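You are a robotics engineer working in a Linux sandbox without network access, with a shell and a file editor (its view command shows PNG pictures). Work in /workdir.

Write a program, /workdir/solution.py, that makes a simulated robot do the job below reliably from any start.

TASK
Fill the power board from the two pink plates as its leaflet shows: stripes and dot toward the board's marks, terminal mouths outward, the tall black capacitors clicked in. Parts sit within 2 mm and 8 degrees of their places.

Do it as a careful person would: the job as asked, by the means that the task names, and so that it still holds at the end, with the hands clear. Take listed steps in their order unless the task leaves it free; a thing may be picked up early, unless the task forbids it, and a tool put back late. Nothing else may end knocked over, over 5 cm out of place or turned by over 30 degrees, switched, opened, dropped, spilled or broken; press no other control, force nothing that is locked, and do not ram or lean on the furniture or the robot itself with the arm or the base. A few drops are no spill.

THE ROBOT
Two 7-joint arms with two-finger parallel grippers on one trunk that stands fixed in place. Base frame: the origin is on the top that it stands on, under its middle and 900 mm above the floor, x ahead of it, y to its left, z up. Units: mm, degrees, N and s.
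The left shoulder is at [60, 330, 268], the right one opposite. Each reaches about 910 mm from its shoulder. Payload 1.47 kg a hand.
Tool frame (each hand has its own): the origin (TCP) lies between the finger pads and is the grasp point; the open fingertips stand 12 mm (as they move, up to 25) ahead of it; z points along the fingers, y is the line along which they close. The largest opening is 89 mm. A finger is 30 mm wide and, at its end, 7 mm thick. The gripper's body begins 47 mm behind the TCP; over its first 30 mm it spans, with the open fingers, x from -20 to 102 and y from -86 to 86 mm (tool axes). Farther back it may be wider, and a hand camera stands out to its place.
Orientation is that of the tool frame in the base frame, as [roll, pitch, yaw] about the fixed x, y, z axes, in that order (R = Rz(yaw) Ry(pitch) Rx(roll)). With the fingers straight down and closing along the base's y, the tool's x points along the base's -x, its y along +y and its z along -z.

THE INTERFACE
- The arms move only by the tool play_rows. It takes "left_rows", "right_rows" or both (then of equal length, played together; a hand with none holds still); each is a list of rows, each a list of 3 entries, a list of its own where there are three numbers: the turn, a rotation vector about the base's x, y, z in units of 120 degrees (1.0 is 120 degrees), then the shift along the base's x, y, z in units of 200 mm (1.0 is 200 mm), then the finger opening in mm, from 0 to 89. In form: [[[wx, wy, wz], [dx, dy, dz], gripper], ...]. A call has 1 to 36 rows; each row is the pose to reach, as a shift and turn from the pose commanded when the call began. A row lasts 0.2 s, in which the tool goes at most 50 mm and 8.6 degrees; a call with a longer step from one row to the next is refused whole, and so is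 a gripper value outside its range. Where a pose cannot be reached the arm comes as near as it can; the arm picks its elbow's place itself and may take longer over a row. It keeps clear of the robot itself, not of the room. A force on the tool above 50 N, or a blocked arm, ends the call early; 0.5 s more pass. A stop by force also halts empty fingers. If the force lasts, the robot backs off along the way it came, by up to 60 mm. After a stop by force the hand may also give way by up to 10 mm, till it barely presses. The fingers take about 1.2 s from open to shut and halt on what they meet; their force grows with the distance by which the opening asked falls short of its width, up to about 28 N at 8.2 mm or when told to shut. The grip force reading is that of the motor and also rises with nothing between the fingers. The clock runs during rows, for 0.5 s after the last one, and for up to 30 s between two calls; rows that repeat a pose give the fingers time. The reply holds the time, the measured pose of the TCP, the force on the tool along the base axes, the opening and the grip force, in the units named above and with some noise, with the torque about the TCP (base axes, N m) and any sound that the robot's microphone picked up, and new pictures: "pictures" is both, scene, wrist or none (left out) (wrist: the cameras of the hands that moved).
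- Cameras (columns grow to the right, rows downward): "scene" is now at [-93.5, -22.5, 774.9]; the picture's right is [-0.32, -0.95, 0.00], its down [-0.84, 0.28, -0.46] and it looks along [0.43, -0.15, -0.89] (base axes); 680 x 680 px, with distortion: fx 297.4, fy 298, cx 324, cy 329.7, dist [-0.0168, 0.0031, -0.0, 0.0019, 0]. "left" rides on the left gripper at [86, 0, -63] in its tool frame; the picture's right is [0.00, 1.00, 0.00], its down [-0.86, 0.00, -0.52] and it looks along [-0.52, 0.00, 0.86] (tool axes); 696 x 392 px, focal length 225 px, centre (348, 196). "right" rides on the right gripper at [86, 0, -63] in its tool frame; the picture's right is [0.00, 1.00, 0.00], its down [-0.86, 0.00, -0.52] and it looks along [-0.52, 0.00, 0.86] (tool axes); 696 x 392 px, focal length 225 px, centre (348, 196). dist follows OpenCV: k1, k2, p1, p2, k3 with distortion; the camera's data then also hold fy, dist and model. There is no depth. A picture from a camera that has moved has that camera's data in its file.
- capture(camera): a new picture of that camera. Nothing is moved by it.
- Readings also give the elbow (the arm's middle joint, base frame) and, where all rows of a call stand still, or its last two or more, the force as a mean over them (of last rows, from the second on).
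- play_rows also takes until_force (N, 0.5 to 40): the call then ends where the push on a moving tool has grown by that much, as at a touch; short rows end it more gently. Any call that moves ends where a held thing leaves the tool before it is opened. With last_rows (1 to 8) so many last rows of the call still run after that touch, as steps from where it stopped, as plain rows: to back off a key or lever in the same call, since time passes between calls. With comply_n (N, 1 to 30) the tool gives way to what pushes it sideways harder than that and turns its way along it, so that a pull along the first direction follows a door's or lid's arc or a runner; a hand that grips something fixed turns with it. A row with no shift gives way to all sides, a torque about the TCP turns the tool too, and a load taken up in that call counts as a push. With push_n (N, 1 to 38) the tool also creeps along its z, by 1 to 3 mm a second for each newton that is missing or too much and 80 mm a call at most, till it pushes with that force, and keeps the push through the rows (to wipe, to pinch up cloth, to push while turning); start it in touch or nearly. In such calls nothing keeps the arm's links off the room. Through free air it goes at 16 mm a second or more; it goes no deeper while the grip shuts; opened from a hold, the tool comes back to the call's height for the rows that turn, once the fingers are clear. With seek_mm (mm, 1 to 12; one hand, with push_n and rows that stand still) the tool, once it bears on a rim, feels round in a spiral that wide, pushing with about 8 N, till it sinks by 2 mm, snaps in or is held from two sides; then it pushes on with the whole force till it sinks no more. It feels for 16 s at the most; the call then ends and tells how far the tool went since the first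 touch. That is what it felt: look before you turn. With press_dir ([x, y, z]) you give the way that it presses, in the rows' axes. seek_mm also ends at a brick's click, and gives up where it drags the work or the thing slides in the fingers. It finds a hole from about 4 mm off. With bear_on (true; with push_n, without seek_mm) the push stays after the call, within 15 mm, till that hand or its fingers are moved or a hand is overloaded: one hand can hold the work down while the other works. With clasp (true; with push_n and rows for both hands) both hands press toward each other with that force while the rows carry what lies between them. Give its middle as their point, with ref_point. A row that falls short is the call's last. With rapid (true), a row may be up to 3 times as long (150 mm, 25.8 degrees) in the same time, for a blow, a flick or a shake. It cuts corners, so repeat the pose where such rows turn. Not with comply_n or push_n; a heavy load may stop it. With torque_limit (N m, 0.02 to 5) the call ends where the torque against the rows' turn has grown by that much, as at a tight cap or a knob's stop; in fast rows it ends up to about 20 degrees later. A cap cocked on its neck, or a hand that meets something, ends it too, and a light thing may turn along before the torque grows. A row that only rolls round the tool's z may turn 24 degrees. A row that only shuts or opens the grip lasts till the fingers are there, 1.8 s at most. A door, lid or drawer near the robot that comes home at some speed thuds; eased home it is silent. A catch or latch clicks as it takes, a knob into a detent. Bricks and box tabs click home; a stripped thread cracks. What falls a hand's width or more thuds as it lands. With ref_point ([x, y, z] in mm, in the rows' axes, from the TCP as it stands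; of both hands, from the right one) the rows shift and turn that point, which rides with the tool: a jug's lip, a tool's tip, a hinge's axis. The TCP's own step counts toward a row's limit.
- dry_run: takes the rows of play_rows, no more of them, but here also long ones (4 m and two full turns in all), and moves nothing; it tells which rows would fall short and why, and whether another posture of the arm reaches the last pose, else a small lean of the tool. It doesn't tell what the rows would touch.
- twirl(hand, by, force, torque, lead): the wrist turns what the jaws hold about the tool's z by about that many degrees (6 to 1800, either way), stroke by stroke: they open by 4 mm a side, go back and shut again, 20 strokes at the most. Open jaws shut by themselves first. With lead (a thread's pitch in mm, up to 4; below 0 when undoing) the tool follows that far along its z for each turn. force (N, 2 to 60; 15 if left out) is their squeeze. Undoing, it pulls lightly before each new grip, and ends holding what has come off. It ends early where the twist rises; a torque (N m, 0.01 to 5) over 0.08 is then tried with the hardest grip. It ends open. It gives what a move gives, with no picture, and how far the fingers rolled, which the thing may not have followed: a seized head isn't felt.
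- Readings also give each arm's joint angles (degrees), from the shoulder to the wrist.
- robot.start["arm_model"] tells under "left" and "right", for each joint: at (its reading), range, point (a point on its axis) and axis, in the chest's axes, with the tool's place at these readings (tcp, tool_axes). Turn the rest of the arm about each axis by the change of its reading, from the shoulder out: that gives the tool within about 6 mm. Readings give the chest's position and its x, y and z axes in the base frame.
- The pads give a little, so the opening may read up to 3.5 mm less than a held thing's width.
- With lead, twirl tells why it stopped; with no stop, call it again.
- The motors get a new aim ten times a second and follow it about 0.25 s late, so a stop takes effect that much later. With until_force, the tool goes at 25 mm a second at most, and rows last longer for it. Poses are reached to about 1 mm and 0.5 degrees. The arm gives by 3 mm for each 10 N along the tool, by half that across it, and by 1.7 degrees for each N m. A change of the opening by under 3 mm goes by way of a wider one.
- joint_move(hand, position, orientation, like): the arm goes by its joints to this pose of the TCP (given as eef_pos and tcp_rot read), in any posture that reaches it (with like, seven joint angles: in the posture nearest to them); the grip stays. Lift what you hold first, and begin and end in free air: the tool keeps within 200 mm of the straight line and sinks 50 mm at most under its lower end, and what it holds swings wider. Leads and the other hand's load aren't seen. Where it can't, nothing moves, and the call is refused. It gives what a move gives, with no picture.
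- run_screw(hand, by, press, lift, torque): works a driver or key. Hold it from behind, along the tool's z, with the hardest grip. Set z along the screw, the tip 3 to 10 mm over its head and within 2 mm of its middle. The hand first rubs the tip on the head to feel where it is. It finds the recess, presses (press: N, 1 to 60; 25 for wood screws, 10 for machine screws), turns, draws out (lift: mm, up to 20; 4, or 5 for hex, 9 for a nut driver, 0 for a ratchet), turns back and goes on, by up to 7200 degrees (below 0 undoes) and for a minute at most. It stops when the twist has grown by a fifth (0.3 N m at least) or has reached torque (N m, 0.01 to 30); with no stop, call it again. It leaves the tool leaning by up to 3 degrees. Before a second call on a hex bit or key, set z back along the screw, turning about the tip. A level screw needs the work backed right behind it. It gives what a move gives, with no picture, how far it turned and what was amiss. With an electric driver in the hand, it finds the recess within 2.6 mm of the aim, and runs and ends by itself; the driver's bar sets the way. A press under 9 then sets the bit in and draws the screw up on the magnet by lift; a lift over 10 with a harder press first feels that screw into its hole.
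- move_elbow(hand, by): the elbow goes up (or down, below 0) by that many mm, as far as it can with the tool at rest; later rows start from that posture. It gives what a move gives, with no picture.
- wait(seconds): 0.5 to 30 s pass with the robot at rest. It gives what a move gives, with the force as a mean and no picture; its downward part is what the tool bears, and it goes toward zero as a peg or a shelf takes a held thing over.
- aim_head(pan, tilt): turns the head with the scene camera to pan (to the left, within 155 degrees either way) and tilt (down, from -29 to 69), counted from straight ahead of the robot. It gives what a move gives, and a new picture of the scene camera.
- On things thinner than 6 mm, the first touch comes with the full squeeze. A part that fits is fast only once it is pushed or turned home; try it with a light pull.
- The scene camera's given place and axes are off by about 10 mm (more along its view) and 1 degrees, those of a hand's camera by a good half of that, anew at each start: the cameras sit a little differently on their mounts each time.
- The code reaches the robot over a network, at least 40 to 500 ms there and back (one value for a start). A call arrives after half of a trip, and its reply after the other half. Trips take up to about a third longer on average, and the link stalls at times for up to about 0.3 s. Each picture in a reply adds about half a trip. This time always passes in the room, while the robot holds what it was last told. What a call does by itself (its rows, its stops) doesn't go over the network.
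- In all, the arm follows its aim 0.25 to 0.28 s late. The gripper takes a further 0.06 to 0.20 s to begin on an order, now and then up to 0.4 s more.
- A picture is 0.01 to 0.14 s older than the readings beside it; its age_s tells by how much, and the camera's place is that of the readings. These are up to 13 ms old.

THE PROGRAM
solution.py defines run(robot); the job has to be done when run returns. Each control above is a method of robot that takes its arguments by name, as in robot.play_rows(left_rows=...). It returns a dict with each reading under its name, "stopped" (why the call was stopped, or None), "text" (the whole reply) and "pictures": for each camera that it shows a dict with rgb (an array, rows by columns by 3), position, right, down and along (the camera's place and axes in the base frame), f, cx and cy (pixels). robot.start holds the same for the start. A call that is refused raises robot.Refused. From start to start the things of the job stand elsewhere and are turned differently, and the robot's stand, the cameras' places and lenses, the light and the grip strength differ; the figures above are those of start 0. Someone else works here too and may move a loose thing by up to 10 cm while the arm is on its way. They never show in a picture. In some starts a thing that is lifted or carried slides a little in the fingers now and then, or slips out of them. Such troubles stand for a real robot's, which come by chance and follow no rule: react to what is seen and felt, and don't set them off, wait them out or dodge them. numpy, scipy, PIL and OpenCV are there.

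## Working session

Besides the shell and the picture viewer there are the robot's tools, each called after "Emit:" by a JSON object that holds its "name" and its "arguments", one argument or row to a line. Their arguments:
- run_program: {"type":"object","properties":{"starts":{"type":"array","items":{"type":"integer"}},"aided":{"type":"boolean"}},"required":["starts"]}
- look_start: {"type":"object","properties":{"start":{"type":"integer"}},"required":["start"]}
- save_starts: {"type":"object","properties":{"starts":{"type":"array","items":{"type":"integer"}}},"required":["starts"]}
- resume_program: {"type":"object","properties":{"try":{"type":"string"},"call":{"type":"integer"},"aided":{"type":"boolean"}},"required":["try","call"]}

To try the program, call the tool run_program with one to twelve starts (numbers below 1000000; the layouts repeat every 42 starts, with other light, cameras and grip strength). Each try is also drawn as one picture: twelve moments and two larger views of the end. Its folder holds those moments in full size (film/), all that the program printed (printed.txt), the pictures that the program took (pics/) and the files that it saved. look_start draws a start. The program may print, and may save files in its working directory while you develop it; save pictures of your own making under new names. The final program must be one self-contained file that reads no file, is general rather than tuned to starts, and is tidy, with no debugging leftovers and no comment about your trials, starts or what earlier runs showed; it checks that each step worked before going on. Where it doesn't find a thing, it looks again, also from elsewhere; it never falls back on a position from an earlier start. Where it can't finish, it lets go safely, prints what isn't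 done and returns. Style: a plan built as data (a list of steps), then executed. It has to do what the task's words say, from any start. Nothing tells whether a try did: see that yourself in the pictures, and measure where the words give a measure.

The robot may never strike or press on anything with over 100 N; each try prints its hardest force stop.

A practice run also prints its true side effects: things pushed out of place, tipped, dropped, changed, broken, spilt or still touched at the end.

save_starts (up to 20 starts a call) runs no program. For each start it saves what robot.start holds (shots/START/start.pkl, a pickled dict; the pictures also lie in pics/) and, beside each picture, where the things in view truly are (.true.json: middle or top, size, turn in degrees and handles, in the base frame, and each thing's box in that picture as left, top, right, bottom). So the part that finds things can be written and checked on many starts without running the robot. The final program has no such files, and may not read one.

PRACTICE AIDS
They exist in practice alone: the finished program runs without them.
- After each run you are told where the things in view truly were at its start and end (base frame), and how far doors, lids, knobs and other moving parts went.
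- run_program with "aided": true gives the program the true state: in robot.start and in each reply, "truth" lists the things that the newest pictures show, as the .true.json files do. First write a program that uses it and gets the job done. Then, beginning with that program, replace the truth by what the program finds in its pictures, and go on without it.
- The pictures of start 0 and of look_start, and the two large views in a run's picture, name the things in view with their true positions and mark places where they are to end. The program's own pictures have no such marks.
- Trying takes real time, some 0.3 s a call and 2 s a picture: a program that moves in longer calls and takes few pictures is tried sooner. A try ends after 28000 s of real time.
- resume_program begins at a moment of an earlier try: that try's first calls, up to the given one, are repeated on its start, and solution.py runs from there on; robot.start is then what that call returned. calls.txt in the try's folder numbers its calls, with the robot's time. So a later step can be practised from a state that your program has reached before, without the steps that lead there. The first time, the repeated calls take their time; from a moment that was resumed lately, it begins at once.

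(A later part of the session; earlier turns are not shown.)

```bash
cd /workdir && ls -la && ls runs | tail -30
```

```text
total 12100
drwxr-xr-x   9 agent agent     4096 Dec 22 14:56 .
drwxr-xr-x  22 root  root      4096 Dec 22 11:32 ..
-rw-r--r--   1 agent agent      190 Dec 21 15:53 build.py
-rw-r--r--   1 agent agent      228 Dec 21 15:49 cal008.pkl
-rw-r--r--   1 agent agent      276 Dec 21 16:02 cams009.pkl
-rw-r--r--   1 agent agent      625 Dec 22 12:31 cases.py
-rw-r--r--   1 agent agent      846 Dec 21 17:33 ctx.py
-rw-r--r--   1 agent agent     6063 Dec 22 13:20 dbg.py
-rw-r--r--   1 agent agent     1600 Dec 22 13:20 dev.py
-rw-r--r--   1 agent agent     1671 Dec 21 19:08 drops.py
-rw-r--r--   1 agent agent      436 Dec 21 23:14 ed.py
-rw-r--r--   1 agent agent     1783 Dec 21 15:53 exp1.py
-rw-r--r--   1 agent agent     2137 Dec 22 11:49 exp11.py
-rw-r--r--   1 agent agent      776 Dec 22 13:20 exp12.py
-rw-r--r--   1 agent agent      643 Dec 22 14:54 exp13.py
-rw-r--r--   1 agent agent     5758 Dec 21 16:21 exp2.py
-rw-r--r--   1 agent agent     1276 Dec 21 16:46 exp3.py
-rw-r--r--   1 agent agent     1805 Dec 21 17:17 exp4.py
-rw-r--r--   1 agent agent      584 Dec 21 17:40 exp5.py
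-rw-r--r--   1 agent agent     3902 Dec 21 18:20 exp6.py
-rw-r--r--   1 agent agent      521 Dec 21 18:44 exp7.py
-rw-r--r--   1 agent agent     1206 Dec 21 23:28 exp8.py
-rw-r--r--   1 agent agent     1938 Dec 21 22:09 exp9.py
-rw-r--r--   1 agent agent     1344 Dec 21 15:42 geo.py
-rw-r--r--   1 agent agent     2316 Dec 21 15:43 kin.py
-rw-r--r--   1 agent agent     2101 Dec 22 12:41 layouts.py
-rw-r--r--   1 agent agent     1193 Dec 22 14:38 leans.py
-rw-r--r--   1 agent agent      939 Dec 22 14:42 leans2.py
-rw-r--r--   1 agent agent     1304 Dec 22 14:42 leans3.py
-rw-r--r--   1 agent agent     1575 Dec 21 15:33 lib0.py
-rw-r--r--   1 agent agent     4635 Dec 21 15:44 lib1.py
-rw-r--r--   1 agent agent        0 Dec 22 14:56 log.txt
-rw-r--r--   1 agent agent      632 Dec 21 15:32 montage.py
drwxr-xr-x   2 agent agent     4096 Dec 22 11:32 pics
-rw-r--r--   1 agent agent    26788 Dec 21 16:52 prep011.pkl
-rw-r--r--   1 agent agent      833 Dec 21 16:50 prep011.py
-rw-r--r--   1 agent agent 11767000 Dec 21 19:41 rec.pkl
-rw-r--r--   1 agent agent      622 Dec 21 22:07 refs.py
drwxr-xr-x 119 agent agent     4096 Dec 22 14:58 runs
-rw-r--r--   1 agent agent     1255 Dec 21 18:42 scn.py
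-rw-r--r--   1 agent agent      672 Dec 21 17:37 seeks.py
drwxr-xr-x  48 agent agent     4096 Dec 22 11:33 shots
-rw-r--r--   1 agent agent      747 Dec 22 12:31 slides.py
-rw-r--r--   1 agent agent     2633 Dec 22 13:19 snapchk.py
-rw-r--r--   1 agent agent   119329 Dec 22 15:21 solution.py
-rw-r--r--   1 agent agent   119329 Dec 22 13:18 solution_026.bak
drwxr-xr-x   2 agent agent     4096 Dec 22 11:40 src
drwxr-xr-x   2 agent agent     4096 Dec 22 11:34 src_old
drwxr-xr-x   3 agent agent     4096 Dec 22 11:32 start0
-rw-r--r--   1 agent agent     1166 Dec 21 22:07 summ.py
-rw-r--r--   1 agent agent      602 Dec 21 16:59 t_a.py
-rw-r--r--   1 agent agent     1086 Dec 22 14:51 t_ab.py
-rw-r--r--   1 agent agent      897 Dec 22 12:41 t_all.py
-rw-r--r--   1 agent agent      928 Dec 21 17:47 t_b.py
-rw-r--r--   1 agent agent     4106 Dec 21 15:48 t_cal.py
-rw-r--r--   1 agent agent     1664 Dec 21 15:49 t_cal2.py
-rw-r--r--   1 agent agent      830 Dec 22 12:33 t_ch.py
-rw-r--r--   1 agent agent     1003 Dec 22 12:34 t_ch2.py
-rw-r--r--   1 agent agent     2107 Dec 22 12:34 t_ch3.py
-rw-r--r--   1 agent agent     1821 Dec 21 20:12 t_chain.py
-rw-r--r--   1 agent agent      740 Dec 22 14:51 t_chk.py
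-rw-r--r--   1 agent agent     1812 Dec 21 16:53 t_col.py
-rw-r--r--   1 agent agent     2723 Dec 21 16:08 t_dims.py
-rw-r--r--   1 agent agent     1584 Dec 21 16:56 t_find.py
-rw-r--r--   1 agent agent     1324 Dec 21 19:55 t_flip.py
-rw-r--r--   1 agent agent      931 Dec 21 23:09 t_map.py
-rw-r--r--   1 agent agent     1080 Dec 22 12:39 t_mk.py
-rw-r--r--   1 agent agent     1264 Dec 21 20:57 t_neg.py
-rw-r--r--   1 agent agent      359 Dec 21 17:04 t_ov.py
-rw-r--r--   1 agent agent     1125 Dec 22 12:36 t_pins.py
-rw-r--r--   1 agent agent     2352 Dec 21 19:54 t_plan.py
-rw-r--r--   1 agent agent      813 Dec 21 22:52 t_probe.py
-rw-r--r--   1 agent agent     1605 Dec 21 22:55 t_probe2.py
-rw-r--r--   1 agent agent     1122 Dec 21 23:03 t_probe3.py
-rw-r--r--   1 agent agent     1448 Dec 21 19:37 t_rec.py
-rw-r--r--   1 agent agent      630 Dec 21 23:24 t_route.py
-rw-r--r--   1 agent agent      693 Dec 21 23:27 t_route2.py
-rw-r--r--   1 agent agent     5081 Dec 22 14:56 t_sim.py
-rw-r--r--   1 agent agent     1294 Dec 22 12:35 t_sl.py
-rw-r--r--   1 agent agent      367 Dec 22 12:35 t_sl2.py
-rw-r--r--   1 agent agent     2099 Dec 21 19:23 t_stand.py
-rw-r--r--   1 agent agent      873 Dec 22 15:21 uprights.py
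drwxr-xr-x   2 agent agent     4096 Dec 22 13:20 v
025_start297
025_start311
025_start315
025_start317
026_start337
026_start340
026_start344
026_start348
026_start350
026_start352
026_start357
026_start360
026_start364
026_start369
026_start372
026_start377
027_start380
027_start383
027_start384
027_start387
027_start389
027_start391
027_start393
027_start396
028_start380
028_start383
028_start384
028_start387
028_start391
028_start396
```

```bash
cd /workdir && diff -ru /tmp/src_026 src; cat build.py
```

```text
diff -ru /tmp/src_026/b_kin.py src/b_kin.py
--- /tmp/src_026/b_kin.py	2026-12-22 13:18:21.288193044 +0000
+++ src/b_kin.py	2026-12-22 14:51:08.900607529 +0000
@@ -157,11 +157,13 @@
 
 
 def link_spheres(hand, joints):
-    """Middles and radii of spheres round the wrist, and last four round the forearm."""
+    """Middles and radii of spheres round the wrist and the housing at its side, and last four round the forearm."""
     fore, wrist = arm_frames(hand, joints)[2:4]
+    side = -JOINT_SIGN[hand][0] * wrist[1][:, 1]
     middles = np.vstack([to_world(wrist, [(0, -15, 0), (0, 35, 0), (0, -35, 0), (-76, 0, 0), (-76, 0, 60)]),
+                         [wrist[0] + side * out - fore[1][:, 2] * back for out, back in ((42, 0), (40, 40), (37, 80))],
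                          to_world(fore, [(0, 0, 0), (-77.5, 0, 90), (-77.5, 0, 180), (-77.5, 0, 260)])])
-    return middles, np.array([52, 45, 45, 45, 40, 70, 52, 50, 50])
+    return middles, np.array([52, 45, 45, 45, 40, 49, 47, 46, 70, 52, 50, 50])
 
 
 def body_rods(hand, joints):
diff -ru /tmp/src_026/f_look.py src/f_look.py
--- /tmp/src_026/f_look.py	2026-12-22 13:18:21.288511014 +0000
+++ src/f_look.py	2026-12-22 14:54:44.014254077 +0000
@@ -123,13 +123,17 @@
     return light.max() > 0.25 + 1.5 * light[abs(SPINS) < 20].clip(0).max()
 
 
+def refit(views, part, doubt, others):
+    """A part's pose and share of edges borne out, fitted from where it is thought to be or where its colours are."""
+    rough = best_pose(views, part.kind, [part.pose[1]], part.pose[0] + grid(6, 6, 1).reshape(-1, 3), 320)[0]
+    fits = [fit_part(views, Part(part.kind, start), doubt, others, np.eye(3)) for start in (part.pose, rough)]
+    return max(fits, key=lambda fit: fit[1])
+
+
 def pin_stand(views, part, others, margin=3):
     """The pose in which a part stands on its pins, if by that margin it fits better than with the pins sunk; else None."""
     def best_at(height):
-        start = shifted(part.pose, Z * height)
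-        rough = best_pose(views, part.kind, [start[1]], start[0] + grid(6, 6, 1).reshape(-1, 3), 320)[0]
-        pose, share = max((fit_part(views, Part(part.kind, guess), NUDGED, others, np.eye(3)) for guess in (start, rough)),
-                          key=lambda fit: fit[1])
+        pose, share = refit(views, Part(part.kind, shifted(part.pose, Z * height)), NUDGED, others)
         return evidence_for(views, Part(part.kind, pose), share, others) / len(views), pose
 
     if len(part.kind.pins) < 3:
diff -ru /tmp/src_026/i_stock.py src/i_stock.py
--- /tmp/src_026/i_stock.py	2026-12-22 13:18:21.289580594 +0000
+++ src/i_stock.py	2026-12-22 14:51:39.934854219 +0000
@@ -16,7 +16,7 @@
 
 def is_there(views, part, others):
     """Whether the pictures show the part in the holes where it is thought to be; if so, its pose is brought up to date."""
-    pose, share = fit_part(views, part, NUDGED, others, np.eye(3))
+    pose, share = refit(views, part, NUDGED, others)
     there = (length(pose[0] - part.pose[0]) < 4 and is_shown(views, Part(part.kind, pose), share, others)
              and not pin_stand(views, part, others))
     if there:
diff -ru /tmp/src_026/j_carry.py src/j_carry.py
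--- /tmp/src_026/j_carry.py	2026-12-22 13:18:21.289543464 +0000
+++ src/j_carry.py	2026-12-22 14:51:39.934708299 +0000
@@ -4,6 +4,8 @@
 GRIPPED = np.array([2, 1, 0.05, 0.1, 0.1, 3])
 CARRIED = np.array([0.5, 0.5, 0.05, 0.3, 0.6, 1.5])
 SLID = np.array([0.15, 0.3, 4, 0.3, 1.2, 1.5])
+SEATED = 3.2
+TAPS = [rot_z(137.5 * k) @ X * 0.65 * k ** 0.5 for k in range(1, 12)]
 
 
 def slide_between(earlier, later, kind, held):
@@ -118,7 +120,7 @@
     def find_from_above(self, view):
         """Whether the part shows where it is thought to be; if its edges are clear, they give its pose."""
         others = self.bench.others(self.part)
-        pose, share = fit_part([view], self.part, STANDING, others, np.eye(3))
+        pose, share = refit([view], self.part, STANDING, others)
         if length(pose[0] - self.part.pose[0]) > (4 if share > 0.6 else 8):
             return False
         shown = is_shown([view], Part(self.kind, pose), share, others)
@@ -143,7 +145,8 @@
             if abs(arm.opening - self.hold.width) > 3:
                 arm.move(grip=self.hold.opening, rest=1)
                 raise Trouble(f"the fingers did not get hold of the {self.kind.name}")
-        part.place, self.held = None, compose(invert(arm.pose), part.pose)
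+        held = compose(invert(arm.pose), part.pose)
+        part.place, self.held = None, shifted(held, Y * (self.held[0] - held[0]))       # the fingers centre the part
         arm.load = to_world(self.held, self.kind.hull)
         self.measure_held(arm.look())
         self.lift(self.low_height(part.pose))
@@ -158,25 +161,42 @@
         self.arm.glide(shifted(self.tool_for(turned(self.target, twist)), Z * height), step=12, until_force=10)
 
     def press(self):
-        self.arm.move(shifted(self.arm.aim, -Z * (self.height() + 4)), step=1.5, until_force=6)
+        """Lower the part till it bears, and once more if its pins are then halfway in; gives its height."""
+        for _ in range(2):
+            self.arm.move(shifted(self.arm.aim, -Z * (self.height() + 4)), step=1.5, until_force=6)
+            if not (self.is_holding() and 1.5 < self.height() < PIN_LENGTH - 1):
+                break
+        return self.height()
+
+    def feel_for_holes(self):
+        """Set the pins down and slide them round till they sink; gives whether they did."""
+        touch = self.press()
+        if self.is_holding() and touch > SEATED:
+            self.arm.move(rest=3, push_n=12, seek_mm=4, press_dir=[0, 0, -1])
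+            self.arm.relax()
+        return self.height() < np.clip(touch - PIN_LENGTH + 1.3, SEATED, SEATED + 1.3)
+
+    def tap_for_holes(self):
+        """Set the pins down on one spot after another till they sink; gives whether they did."""
+        above, touches = shifted(self.arm.aim, Z * (PINS_FREE - self.height())), []
+        for shift in TAPS:
+            touches.append(self.press())
+            if not self.is_holding() or touches[-1] < max(SEATED - 0.9, max(touches) - PIN_LENGTH + 1.3):
+                return self.is_holding()
+            self.arm.glide(shifted(above, shift), step=4)
+        return False
 
     def push_in(self):
-        """Lower the pins to their holes and feel for them; gives whether they went in."""
-        arm, seated = self.arm, 3.2
+        """Bring the pins into their holes; gives whether they went in. A thin can held aslant would turn if dragged."""
+        arm = self.arm
         arm.sounds.clear()
-        self.press()
-        if self.is_holding() and 1.5 < self.height() < PIN_LENGTH - 1:
-            self.press()
-        touch = self.height()
-        if self.is_holding() and touch > seated:
-            arm.move(rest=3, push_n=12, seek_mm=4, press_dir=[0, 0, -1])
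-            arm.relax()
-            if touch - self.height() > PIN_LENGTH - 1.3:    # sinking by a pin's length says more than the pictures do
-                seated += 1.3
-        if self.is_holding() and self.height() < 4.5 and self.awaits_click():
+        aslant = self.kind.round and not self.kind.clicks and arm.aim[1][2, 2] > -0.95
+        sunk = self.tap_for_holes() if aslant else self.feel_for_holes()
+        if self.is_holding() and self.height() < SEATED + 1.3 and self.awaits_click():
             arm.move(rest=8, push_n=25, press_dir=[0, 0, -1])
             arm.relax()
-        return self.is_holding() and self.height() < seated and (not self.awaits_click() or self.is_fast())
+            sunk = sunk or self.height() < SEATED
+        return self.is_holding() and sunk and (not self.awaits_click() or self.is_fast())
 
     def awaits_click(self):
         catches = [sound for sound in self.arm.sounds if sound in ("snap", "pop")]
"""build.py [extra files]: solution.py = src/[a-h]*.py + extras"""
import sys,glob
open('solution.py','w').write(''.join(open(f).read() for f in sorted(glob.glob('src/*.py'))+sys.argv[1:]))
```

```bash
cd /workdir && cat src/j_carry.py && cat src/k_plan.py && cat exp13.py
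```

```text
# ---------------------------------------------------------------- carrying a part

# How far a part may be from where it is thought to sit in the fingers: across them, along their closing, and upward.
GRIPPED = np.array([2, 1, 0.05, 0.1, 0.1, 3])
CARRIED = np.array([0.5, 0.5, 0.05, 0.3, 0.6, 1.5])
SLID = np.array([0.15, 0.3, 4, 0.3, 1.2, 1.5])
SEATED = 3.2
TAPS = [rot_z(137.5 * k) @ X * 0.65 * k ** 0.5 for k in range(1, 12)]


def slide_between(earlier, later, kind, held):
    """How far a held part has slid down between two pictures, by the pattern of light on it."""
    def pattern(view, drops):
        pixels = view.project(to_world(compose(view.tool, held), points) - drops[:, None, None] * Z)
        upper, lower = (np.log(view.sample(pixels + (0, side)).clip(0) + 20) for side in (-1, 1))
        return lower - upper

    pose, slides = compose(earlier.tool, held), np.r_[-4:-1.4:0.25, 0, 1:9:0.25]
    points, _, zones = portrait(kind, to_local(pose, earlier.pose[0]), 0.8)
    points = points[(zones == BODY) & ~covered(earlier, to_world(pose, points), ())]
    if len(points) < 50:
        return 0.0
    change = np.abs(pattern(later, slides) - pattern(earlier, np.zeros(1)))
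    return slides[np.argmin(np.minimum(change, 0.3).mean(axis=(1, 2)) + 0.001 * abs(slides))]


class Carry:
    """One move of a part: the hand takes it, brings it over its target, lowers it and lets go."""

    def __init__(self, bench, part, move):
        self.bench, self.part, self.kind, self.hold = bench, part, part.kind, move.hold
        self.aim_at(move.target)
        self.arm = bench.use(move.hand)
        self.held, self.slant = invert(move.hold.tool), False
        self.seen, self.share = None, 0.0
        self.just_checked = bench.checked

    def run(self):
        self.bench.checked = False
        try:
            self.take()
            self.deliver()
        except Trouble:
            self.give_up()
            raise

    def aim_at(self, pose):
        self.place = self.bench.place_of(self.kind, pose)
        self.goal = compose(invert(self.bench.board), pose) if self.place else pose

    @property
    def target(self):
        return compose(self.bench.board, self.goal) if self.place else self.goal

    def tool_for(self, pose):
        return compose(pose, invert(self.held))

    def height(self):
        """Of the held part over its target."""
        return compose(self.arm.pose, self.held)[0][2] - self.target[0][2]

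    def is_holding(self):
        return self.arm.load is not None and abs(self.arm.opening - self.hold.width) < 3

    def low_height(self, pose):
        return carrying_height(to_world(pose, self.kind.hull), self.bench.skyline(self.part))

    @contextmanager
    def trying(self, pose):
        """If what is done within fails, this hand is not to come to a part at that pose in the same way again."""
        try:
            yield
        except Trouble:
            if self.arm.load is None or self.is_holding():
                self.bench.barred.append((self.arm.hand, compose(pose, self.hold.tool)))
            raise

    def hover_over(self, pose):
        """Go to where a free way down begins that brings the hand to the part at that pose."""
        loaded = self.arm.load is not None
        ways = ways_to(self.arm.hand, self.tool_for(pose), self.hold.opening, to_world(self.held, self.kind.hull),
                       self.bench.room(self.part), self.arm.joints, loaded, self.low_height(pose) if loaded else HOVER,
                       strict=False)
        with self.trying(pose):
            way = next(ways, None)
            if way is None:
                raise NoWay(f"there is no room for the hand at the {self.kind.name}")
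            self.slant = way.slant
            self.arm.travel(chain([way.joints], (other.joints for other in ways if other.slant == way.slant)),
                            self.bench.skyline(self.part) if loaded else BENCH_TOP)

    def lift(self, height):
        start = self.arm.aim
        self.arm.glide(shifted(start, Z * PINS_FREE), step=4)
        self.arm.glide(shifted(start, lift_offset(start[1], height, self.slant)), step=15)

    def measure_held(self, view):
        """See how the part sits in the fingers; it is taken to have slid only where that shows clearly."""
        if not self.is_holding():
            raise Trouble(f"the {self.kind.name} is not between the fingers")
        earlier, self.seen = self.seen, view
        slide = slide_between(earlier, view, self.kind, self.held) if earlier else 0
        part, others = Part(self.kind, shifted(compose(view.tool, self.held), -Z * slide)), self.bench.others(self.part)
        closing = view.tool[1][:, 1]
        across = np.cross(closing, Z) / length(np.cross(closing, Z))
        axes = np.c_[across, closing, np.cross(across, closing)]
        firm = np.r_[np.ones(5), 1 if self.hold.rough or self.kind.round else 0.1]     # flat faces lie flat on the fingers
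        doubt = SLID if slide else CARRIED if earlier else GRIPPED
        pose, share = fit_part([view], part, doubt * firm, others, axes)
        if doubt is CARRIED and share < self.share - 0.12:
            slid = fit_part([view], part, SLID * firm, others, axes)
            pose, share = slid if slid[1] > share + 0.15 else (pose, share)
        if share < min(self.share - 0.4, 0.45):
            raise Trouble(f"the {self.kind.name} has turned in the fingers")
        if share > 0.45:
            part.pose, self.share = pose, share
        self.held = compose(invert(view.tool), part.pose)
        self.arm.load = to_world(self.held, self.kind.hull)

    def find_from_above(self, view):
        """Whether the part shows where it is thought to be; if its edges are clear, they give its pose."""
        others = self.bench.others(self.part)
        pose, share = refit([view], self.part, STANDING, others)
        if length(pose[0] - self.part.pose[0]) > (4 if share > 0.6 else 8):
            return False
        shown = is_shown([view], Part(self.kind, pose), share, others)
        if shown and share > 0.6:
            self.part.pose = pose
        return shown

    def take(self):
        arm, part = self.arm, self.part
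        arm.move(grip=self.hold.opening)
        self.hover_over(part.pose)
        if not self.find_from_above(arm.look()):
            self.bench.forget(part)
            raise Trouble(f"the {self.kind.name} is not where it was")
        tool = self.tool_for(part.pose)
        with self.trying(part.pose):
            arm.glide(shifted(tool, Z * PINS_FREE), step=12, until_force=10)
            arm.glide(tool, step=4, until_force=10)
            arm.move(grip=0, rest=2)
            if self.hold.rough and arm.opening > self.hold.width / 3:
                self.hold = replace(self.hold, width=arm.opening)
            if abs(arm.opening - self.hold.width) > 3:
                arm.move(grip=self.hold.opening, rest=1)
                raise Trouble(f"the fingers did not get hold of the {self.kind.name}")
        held = compose(invert(arm.pose), part.pose)
        part.place, self.held = None, shifted(held, Y * (self.held[0] - held[0]))       # the fingers centre the part
        arm.load = to_world(self.held, self.kind.hull)
        self.measure_held(arm.look())
        self.lift(self.low_height(part.pose))
        self.measure_held(arm.look())

    def line_up(self, height, twist=0.0):
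        """Bring the part to that height right over its target, by a new picture of both."""
        view = self.arm.look()
        self.measure_held(view)
        if self.place and not self.bench.follow_board(view) and self.height() > 20 and not self.just_checked:
            raise Trouble("the board is not where it was")
        self.arm.glide(shifted(self.tool_for(turned(self.target, twist)), Z * height), step=12, until_force=10)

    def press(self):
        """Lower the part till it bears, and once more if its pins are then halfway in; gives its height."""
        for _ in range(2):
            self.arm.move(shifted(self.arm.aim, -Z * (self.height() + 4)), step=1.5, until_force=6)
            if not (self.is_holding() and 1.5 < self.height() < PIN_LENGTH - 1):
                break
        return self.height()

    def feel_for_holes(self):
        """Set the pins down and slide them round till they sink; gives whether they did."""
        touch = self.press()
        if self.is_holding() and touch > SEATED:
            self.arm.move(rest=3, push_n=12, seek_mm=4, press_dir=[0, 0, -1])
            self.arm.relax()
        return self.height() < np.clip(touch - PIN_LENGTH + 1.3, SEATED, SEATED + 1.3)

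    def tap_for_holes(self):
        """Set the pins down on one spot after another till they sink; gives whether they did."""
        above, touches = shifted(self.arm.aim, Z * (PINS_FREE - self.height())), []
        for shift in TAPS:
            touches.append(self.press())
            if not self.is_holding() or touches[-1] < max(SEATED - 0.9, max(touches) - PIN_LENGTH + 1.3):
                return self.is_holding()
            self.arm.glide(shifted(above, shift), step=4)
        return False

    def push_in(self):
        """Bring the pins into their holes; gives whether they went in. A thin can held aslant would turn if dragged."""
        arm = self.arm
        arm.sounds.clear()
        aslant = self.kind.round and not self.kind.clicks and arm.aim[1][2, 2] > -0.95
        sunk = self.tap_for_holes() if aslant else self.feel_for_holes()
        if self.is_holding() and self.height() < SEATED + 1.3 and self.awaits_click():
            arm.move(rest=8, push_n=25, press_dir=[0, 0, -1])
            arm.relax()
            sunk = sunk or self.height() < SEATED
        return self.is_holding() and sunk and (not self.awaits_click() or self.is_fast())

    def awaits_click(self):
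        catches = [sound for sound in self.arm.sounds if sound in ("snap", "pop")]
        return self.kind.clicks and self.place is not None and catches[-1:] != ["snap"]

    def is_fast(self):
        """Whether the part stays where it is against a light pull."""
        start = self.arm.aim
        stopped = self.arm.move(shifted(start, Z * 4), step=0.7, until_force=2.5)
        fast = bool(stopped) and self.arm.force[2] < -1.5
        self.arm.move(start, step=2, until_force=6)
        return fast

    def insert(self):
        for twist in (0, 0, 7, -7, 14, -14) if self.kind.round else (0, 0, 2, -2):
            self.line_up(PIN_LENGTH + 2.2, twist)
            if self.push_in():
                return
            self.arm.glide(shifted(self.arm.aim, Z * (PINS_FREE + 3 - self.height())), step=4)
        raise Trouble(f"the {self.kind.name} does not go into its holes")

    def deliver(self):
        self.hover_over(self.target)
        self.line_up(PINS_FREE)
        with self.trying(self.target):
            if self.bench.is_in_holes(self.target):
                self.insert()
            else:
                self.put_down(PINS_FREE + 6)
        self.let_go()

    def put_down(self, depth):
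        self.arm.move(shifted(self.arm.aim, -Z * depth), step=max(1.5, depth / 30), until_force=4)

    def let_go(self):
        """Open, draw back, and see how the part has been left."""
        arm, bench, part = self.arm, self.bench, self.part
        drag = (compose(arm.pose, self.held)[0] - self.target[0]) * (1, 1, 0)
        arm.move(grip=self.hold.opening, rest=1)
        arm.load, part.pose = None, self.target
        bench.forget(part)
        self.lift(HOVER)
        if self.place and part.sure:
            view = arm.look()
            if not bench.follow_board(view):
                bench.follow_board(view, shifted(bench.board, drag))
            part.pose = self.target
            if not pin_stand([view], part, bench.parts) and self.find_from_above(view):
                part.place = bench.place_of(self.kind, part.pose)
                bench.note(part)
                return
        if not examine(bench, self.kind, bench.on_floor(to_world(self.target, self.kind.middle)), [self.target]):
            raise Trouble(f"the {self.kind.name} did not stay as it was put")

    def give_up(self):
        """Leave nothing in the hand: bring the part back, or else set it down where it is."""
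        arm = self.arm
        if self.is_holding():
            with suppress(Trouble):
                arm.rise()
                self.aim_at(self.part.pose)
                self.deliver()
        if arm.load is not None:
            self.part.pose = compose(arm.pose, self.held)
            self.bench.forget(self.part)
            if arm.opening > 4:
                arm.relax()
                self.put_down(to_world(arm.pose, hand_points(arm.opening))[:, 2].min() - 1)
                arm.move(grip=min(arm.opening + 10, WIDE_OPEN), rest=2)
            arm.load = None


# ---------------------------------------------------------------- choosing the next move

MOST_MOVES = 7
STAGE_YAWS = range(0, 360, 20)


def clear_spots(bench, part, on_board=True):
    """Spots on the table, the plates or the board with room round them, where a part can be put down and taken anew."""
    room = bench.room(part)
    spots = bench.on_floor(grid(130, 330, 10).reshape(-1, 3) + HANDIEST_SPOT)
    rims = [abs(box_distance(to_local(floor.pose, spots), (*floor.ranges[:2], (-999, 999)))) for floor in room.floors[1:]]
    bases = [rod_distance(spots, top * (1, 1, 0), top, 110) for top in SHOULDER.values()]
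    space = np.min([distance_from(room.furniture + room.things, spots + Z * 5), *rims, *bases], axis=0)
    space -= length(np.ptp(part.kind.hull, axis=0)) / 2
    usable = (space > 8) & (on_board | (spots[:, 2] < PLATE_HEIGHT + 2))
    merit = np.minimum(space, 35) - np.linalg.norm(spots - HANDIEST_SPOT, axis=1) / 8
    chosen = []
    for spot in spots[usable][np.argsort(-merit[usable])]:
        if len(chosen) < 8 and all(length(spot - other) > 55 for other in chosen):
            chosen.append(spot)
    return chosen


def stages(bench, part, on_board=True):
    """Where a part can be left on its way and has not been yet, as lists of poses with the same side on top."""
    kind, up = part.kind, part.pose[1][2]
    turns = [turn for turn in (0, 180, 90, 270) if all(np.linalg.norm(kind.tips - tip, axis=1).min() < 0.1
                                                       for tip in kind.tips @ rot_z(turn).T)]
    ups = [side for side in rest_ups(kind) if side[2] > -0.5 or not (kind.round or kind is CHOKE)]
    if kind.round and abs(up[2]) < 0.7:
        ups = [rot_z(np.degrees(np.arctan2(up[1], up[0]))) @ side for side in ups]
    spots = clear_spots(bench, part, on_board)
    stops = [[turned(hole, turn) for turn in turns] for hole in bench.free_holes(kind)
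             if on_board or hole[0][2] < PLATE_HEIGHT + 2]
    stops += [[rest_pose(kind, side, spot, yaw) for spot, yaw in product(spots, STAGE_YAWS)]
              for side in sorted(ups, key=lambda side: -2 * side[2] - side @ up)]
    return [poses for stop in stops if (poses := unlike(stop, bench.staged + [part.pose]))]


def unlike(poses, others):
    return [pose for pose in poses
            if all(length(pose[0] - other[0]) > 25 or angle_between(pose[1], other[1]) > 30 for other in others)]


def tipped(kind, pose, up):
    """A pose at rest tipped a little toward that direction being on top; let go, the part settles by itself."""
    rotation = pose[1] @ rot_vec(14 * np.cross(up, pose[1][2]))
    place = about_middle(kind, pose, rotation)[0]
    return place + Z * (to_world(pose, kind.hull)[:, 2].min() - to_world((place, rotation), kind.hull)[:, 2].min()), rotation


def staging_move(bench, part, starts, targets):
    """A move of a part from one of the starts to one of the targets; what is laid down is not turned all the way."""
    if targets[0][1][2, 2] < 0.9:
        targets = [tipped(part.kind, target, starts[0][1][2]) for target in targets]
    return best_move(part.kind, starts, targets, bench.room(part), bench.hands_for(starts[0][0]))


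def good_starts(bench, part, stop, goals):
    """A few poses of a stop from which one move leads to any of the goals."""
    for goal in goals:
        poses = stop
        for _ in range(3):
            move = poses and staging_move(bench, part, poses, goal)
            if not move:
                break
            yield move.start
            poses = unlike(poses, [move.start])


def moves_toward(bench, part, seats):
    """Moves that bring a part to one of the seats, and then such that leave one more move to do, two more, and so on."""
    yield staging_move(bench, part, [part.pose], seats)
    goals, stops = [seats], stages(bench, part)
    while goals:
        nearer, farther = [], []
        for stop in stops:
            start = None
            for start in good_starts(bench, part, stop, goals):
                yield staging_move(bench, part, [part.pose], [start])
            (nearer if start else farther).append(stop)
        turned_over = [stop for stop in nearer if stop[0][1][2] @ part.pose[1][2] < 0.95]
        yield from (staging_move(bench, part, [part.pose], stop) for stop in turned_over)
        goals, stops = nearer, farther


def rough_move(bench, part):
    """A move to a clear spot with the fingers across the part in any direction that they have room for, or None."""
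    points = to_world(part.pose, np.vstack([part.kind.tips] + [solid.corners for solid in part.solids]))
    body, moves = to_world(part.pose, part.kind.hull), []
    targets = [flat_pose(*spot, yaw) for spot in clear_spots(bench, part) for yaw in STAGE_YAWS[::3]]
    for yaw in range(0, 180, 15):
        low, high = (end(points @ rot_z(yaw), axis=0) for end in (np.min, np.max))
        frame = flat_pose(*rot_z(yaw) @ np.r_[(low + high)[:2] / 2, low[2]], yaw)
        along, width, height = high - low
        lump = Lump(to_local(frame, body), {90: Span(width, along / 4, 0.2 * height, 0.8 * height)})
        move = targets and best_move(lump, [frame], targets, bench.room(part), bench.hands_for(frame[0]))
        if move:
            inner = compose(invert(frame), part.pose)
            hold = replace(move.hold, tool=compose(invert(inner), move.hold.tool), rough=True)
            moves.append(Move(move.hand, hold, part.pose, compose(move.target, inner), move.cost + width / 2))
    return min(moves, key=lambda move: move.cost, default=None)


def move_aside(bench, part):
    """A move that takes a part out of the way, or None."""
    moves = (staging_move(bench, part, [part.pose], stop) for stop in stages(bench, part, on_board=False))
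    return next(filter(None, moves), None) or rough_move(bench, part)


def hindrance(bench, part, pose):
    """A part nearby that leaves the hand no room at a part with that pose, or None."""
    near = sorted(bench.others(part), key=lambda other: block_of(other).distance(to_world(pose, part.kind.hull)).min())
    for count in range(min(len(near), 5) + 1):
        if best_move(part.kind, [pose], [pose], bench.room(part, *near[:count]), bench.hands_for(pose[0])):
            return near[count - 1] if count else None
    return None


def next_move(bench, kind, place):
    """A part and its move that bring the filling of a place nearer; parts that have fallen come first."""
    parts = sorted((part for part in bench.parts if part.kind is kind and not part.place),
                   key=lambda part: bench.is_in_holes(part.pose))
    if not parts:
        raise Trouble(f"no {kind.name} was found")
    seats = bench.seats(kind, place)

    def choices():
        blocker = hindrance(bench, parts[0], seats[0])
        yield blocker, blocker and move_aside(bench, blocker)
        for part in parts:
            if kind.clicks and not part.sure:
                for hole in bench.free_holes(kind):
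                    yield part, staging_move(bench, part, [part.pose], [hole, turned(hole, 180)])
            if best_move(kind, [part.pose], [part.pose], bench.room(part), bench.hands_for(part.pose[0])):
                yield from ((part, move) for move in moves_toward(bench, part, seats))
        for part in parts:
            blocker = hindrance(bench, part, part.pose)
            yield blocker, blocker and move_aside(bench, blocker)
            yield part, rough_move(bench, part)

    for part, move in choices():
        if move:
            return part, move
    bench.barred, bench.staged = [], []
    raise Trouble(f"no way was found to bring the {kind.name} to its place")


def set_part(bench, kind, place):
    for _ in range(MOST_MOVES):
        part, move = next_move(bench, kind, place)
        Carry(bench, part, move).run()
        if bench.is_set(place):
            bench.staged.clear()
            return
        if not bench.is_in_holes(move.target):
            bench.staged.append(move.target)
    raise Trouble(f"the {kind.name} did not get to its place")


# ---------------------------------------------------------------- the plan

@dataclass(eq=False)
class Step:
    """An action on the bench. Without a check it is done once it has gone well, and later steps depend on it."""
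    name: str
    action: callable
    check: callable = None
    tries: int = 3


def setting(kind, place):
    return Step(f"set the {kind.name} at {place}", lambda bench: set_part(bench, kind, place),
                lambda bench: bench.is_set(place), tries=6)


PLAN = [
    Step("bring the arms to their starting places", Bench.clear_start),
    Step("find the board, the plates and the furniture", Bench.look_round),
    Step("find the parts in the right plate", lambda bench: bench.survey("right")),
    Step("find the parts in the left plate", lambda bench: bench.survey("left")),
    Step("keep pictures of the bench", Bench.remember),
    Step("take stock after a trouble", take_stock, lambda bench: not bench.in_doubt, tries=8),
    *(setting(kind, place) for kind in KINDS for place in kind.places),
    Step("check the filled board", take_stock, lambda bench: bench.checked),
    Step("take the hands away", Bench.park, lambda bench: bench.working is None),
]


def run(robot):
    """Always do the first step of the plan that is not done, so that what comes undone is made good in order."""
    bench, done, failures = Bench(robot), set(), Counter()

    def undone():
        return [step for step in PLAN if not (step.check(bench) if step.check else step in done)]

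    while step := next((step for step in undone() if failures[step] < step.tries or not step.check), None):
        if failures[step] == step.tries or bench.is_late():
            break
        try:
            step.action(bench)
            done.add(step)
        except Trouble as trouble:
            print(f"Trouble in '{step.name}': {trouble}")
            failures[step] += 1
            bench.back_off(trouble)
    with suppress(Trouble):
        bench.park()
    print("\n".join(f"Not done: {step.name}" for step in undone()) or "The board is filled.")


# ---- practice only: only the thin cans, each toppled once
_rng=np.random.default_rng();_ins=Carry.insert;_todo=FILTER.places+FUSE.places
PLAN[:]=PLAN[:6]+[s for s in PLAN if 'filter' in s.name][:1]+[s for s in PLAN if 'fuse' in s.name]+[s for s in PLAN if 'filter' in s.name][2:]
TIME_LIMIT=800
def _i(s):
    if s.place in _todo:
        _todo.remove(s.place);s.line_up(PINS_FREE)
        s.arm.glide(shifted(s.arm.aim,rot_z(_rng.uniform(0,360))@X*_rng.uniform(1.7,2.6)));s.put_down(PINS_FREE+6)
        LOG('#### ON PINS',s.kind.name,'%.1f'%s.height())
    else: _ins(s)
Carry.insert=_i
_wrap(Carry,'press',lambda r,s:'%.1f'%r)
run=_run
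```

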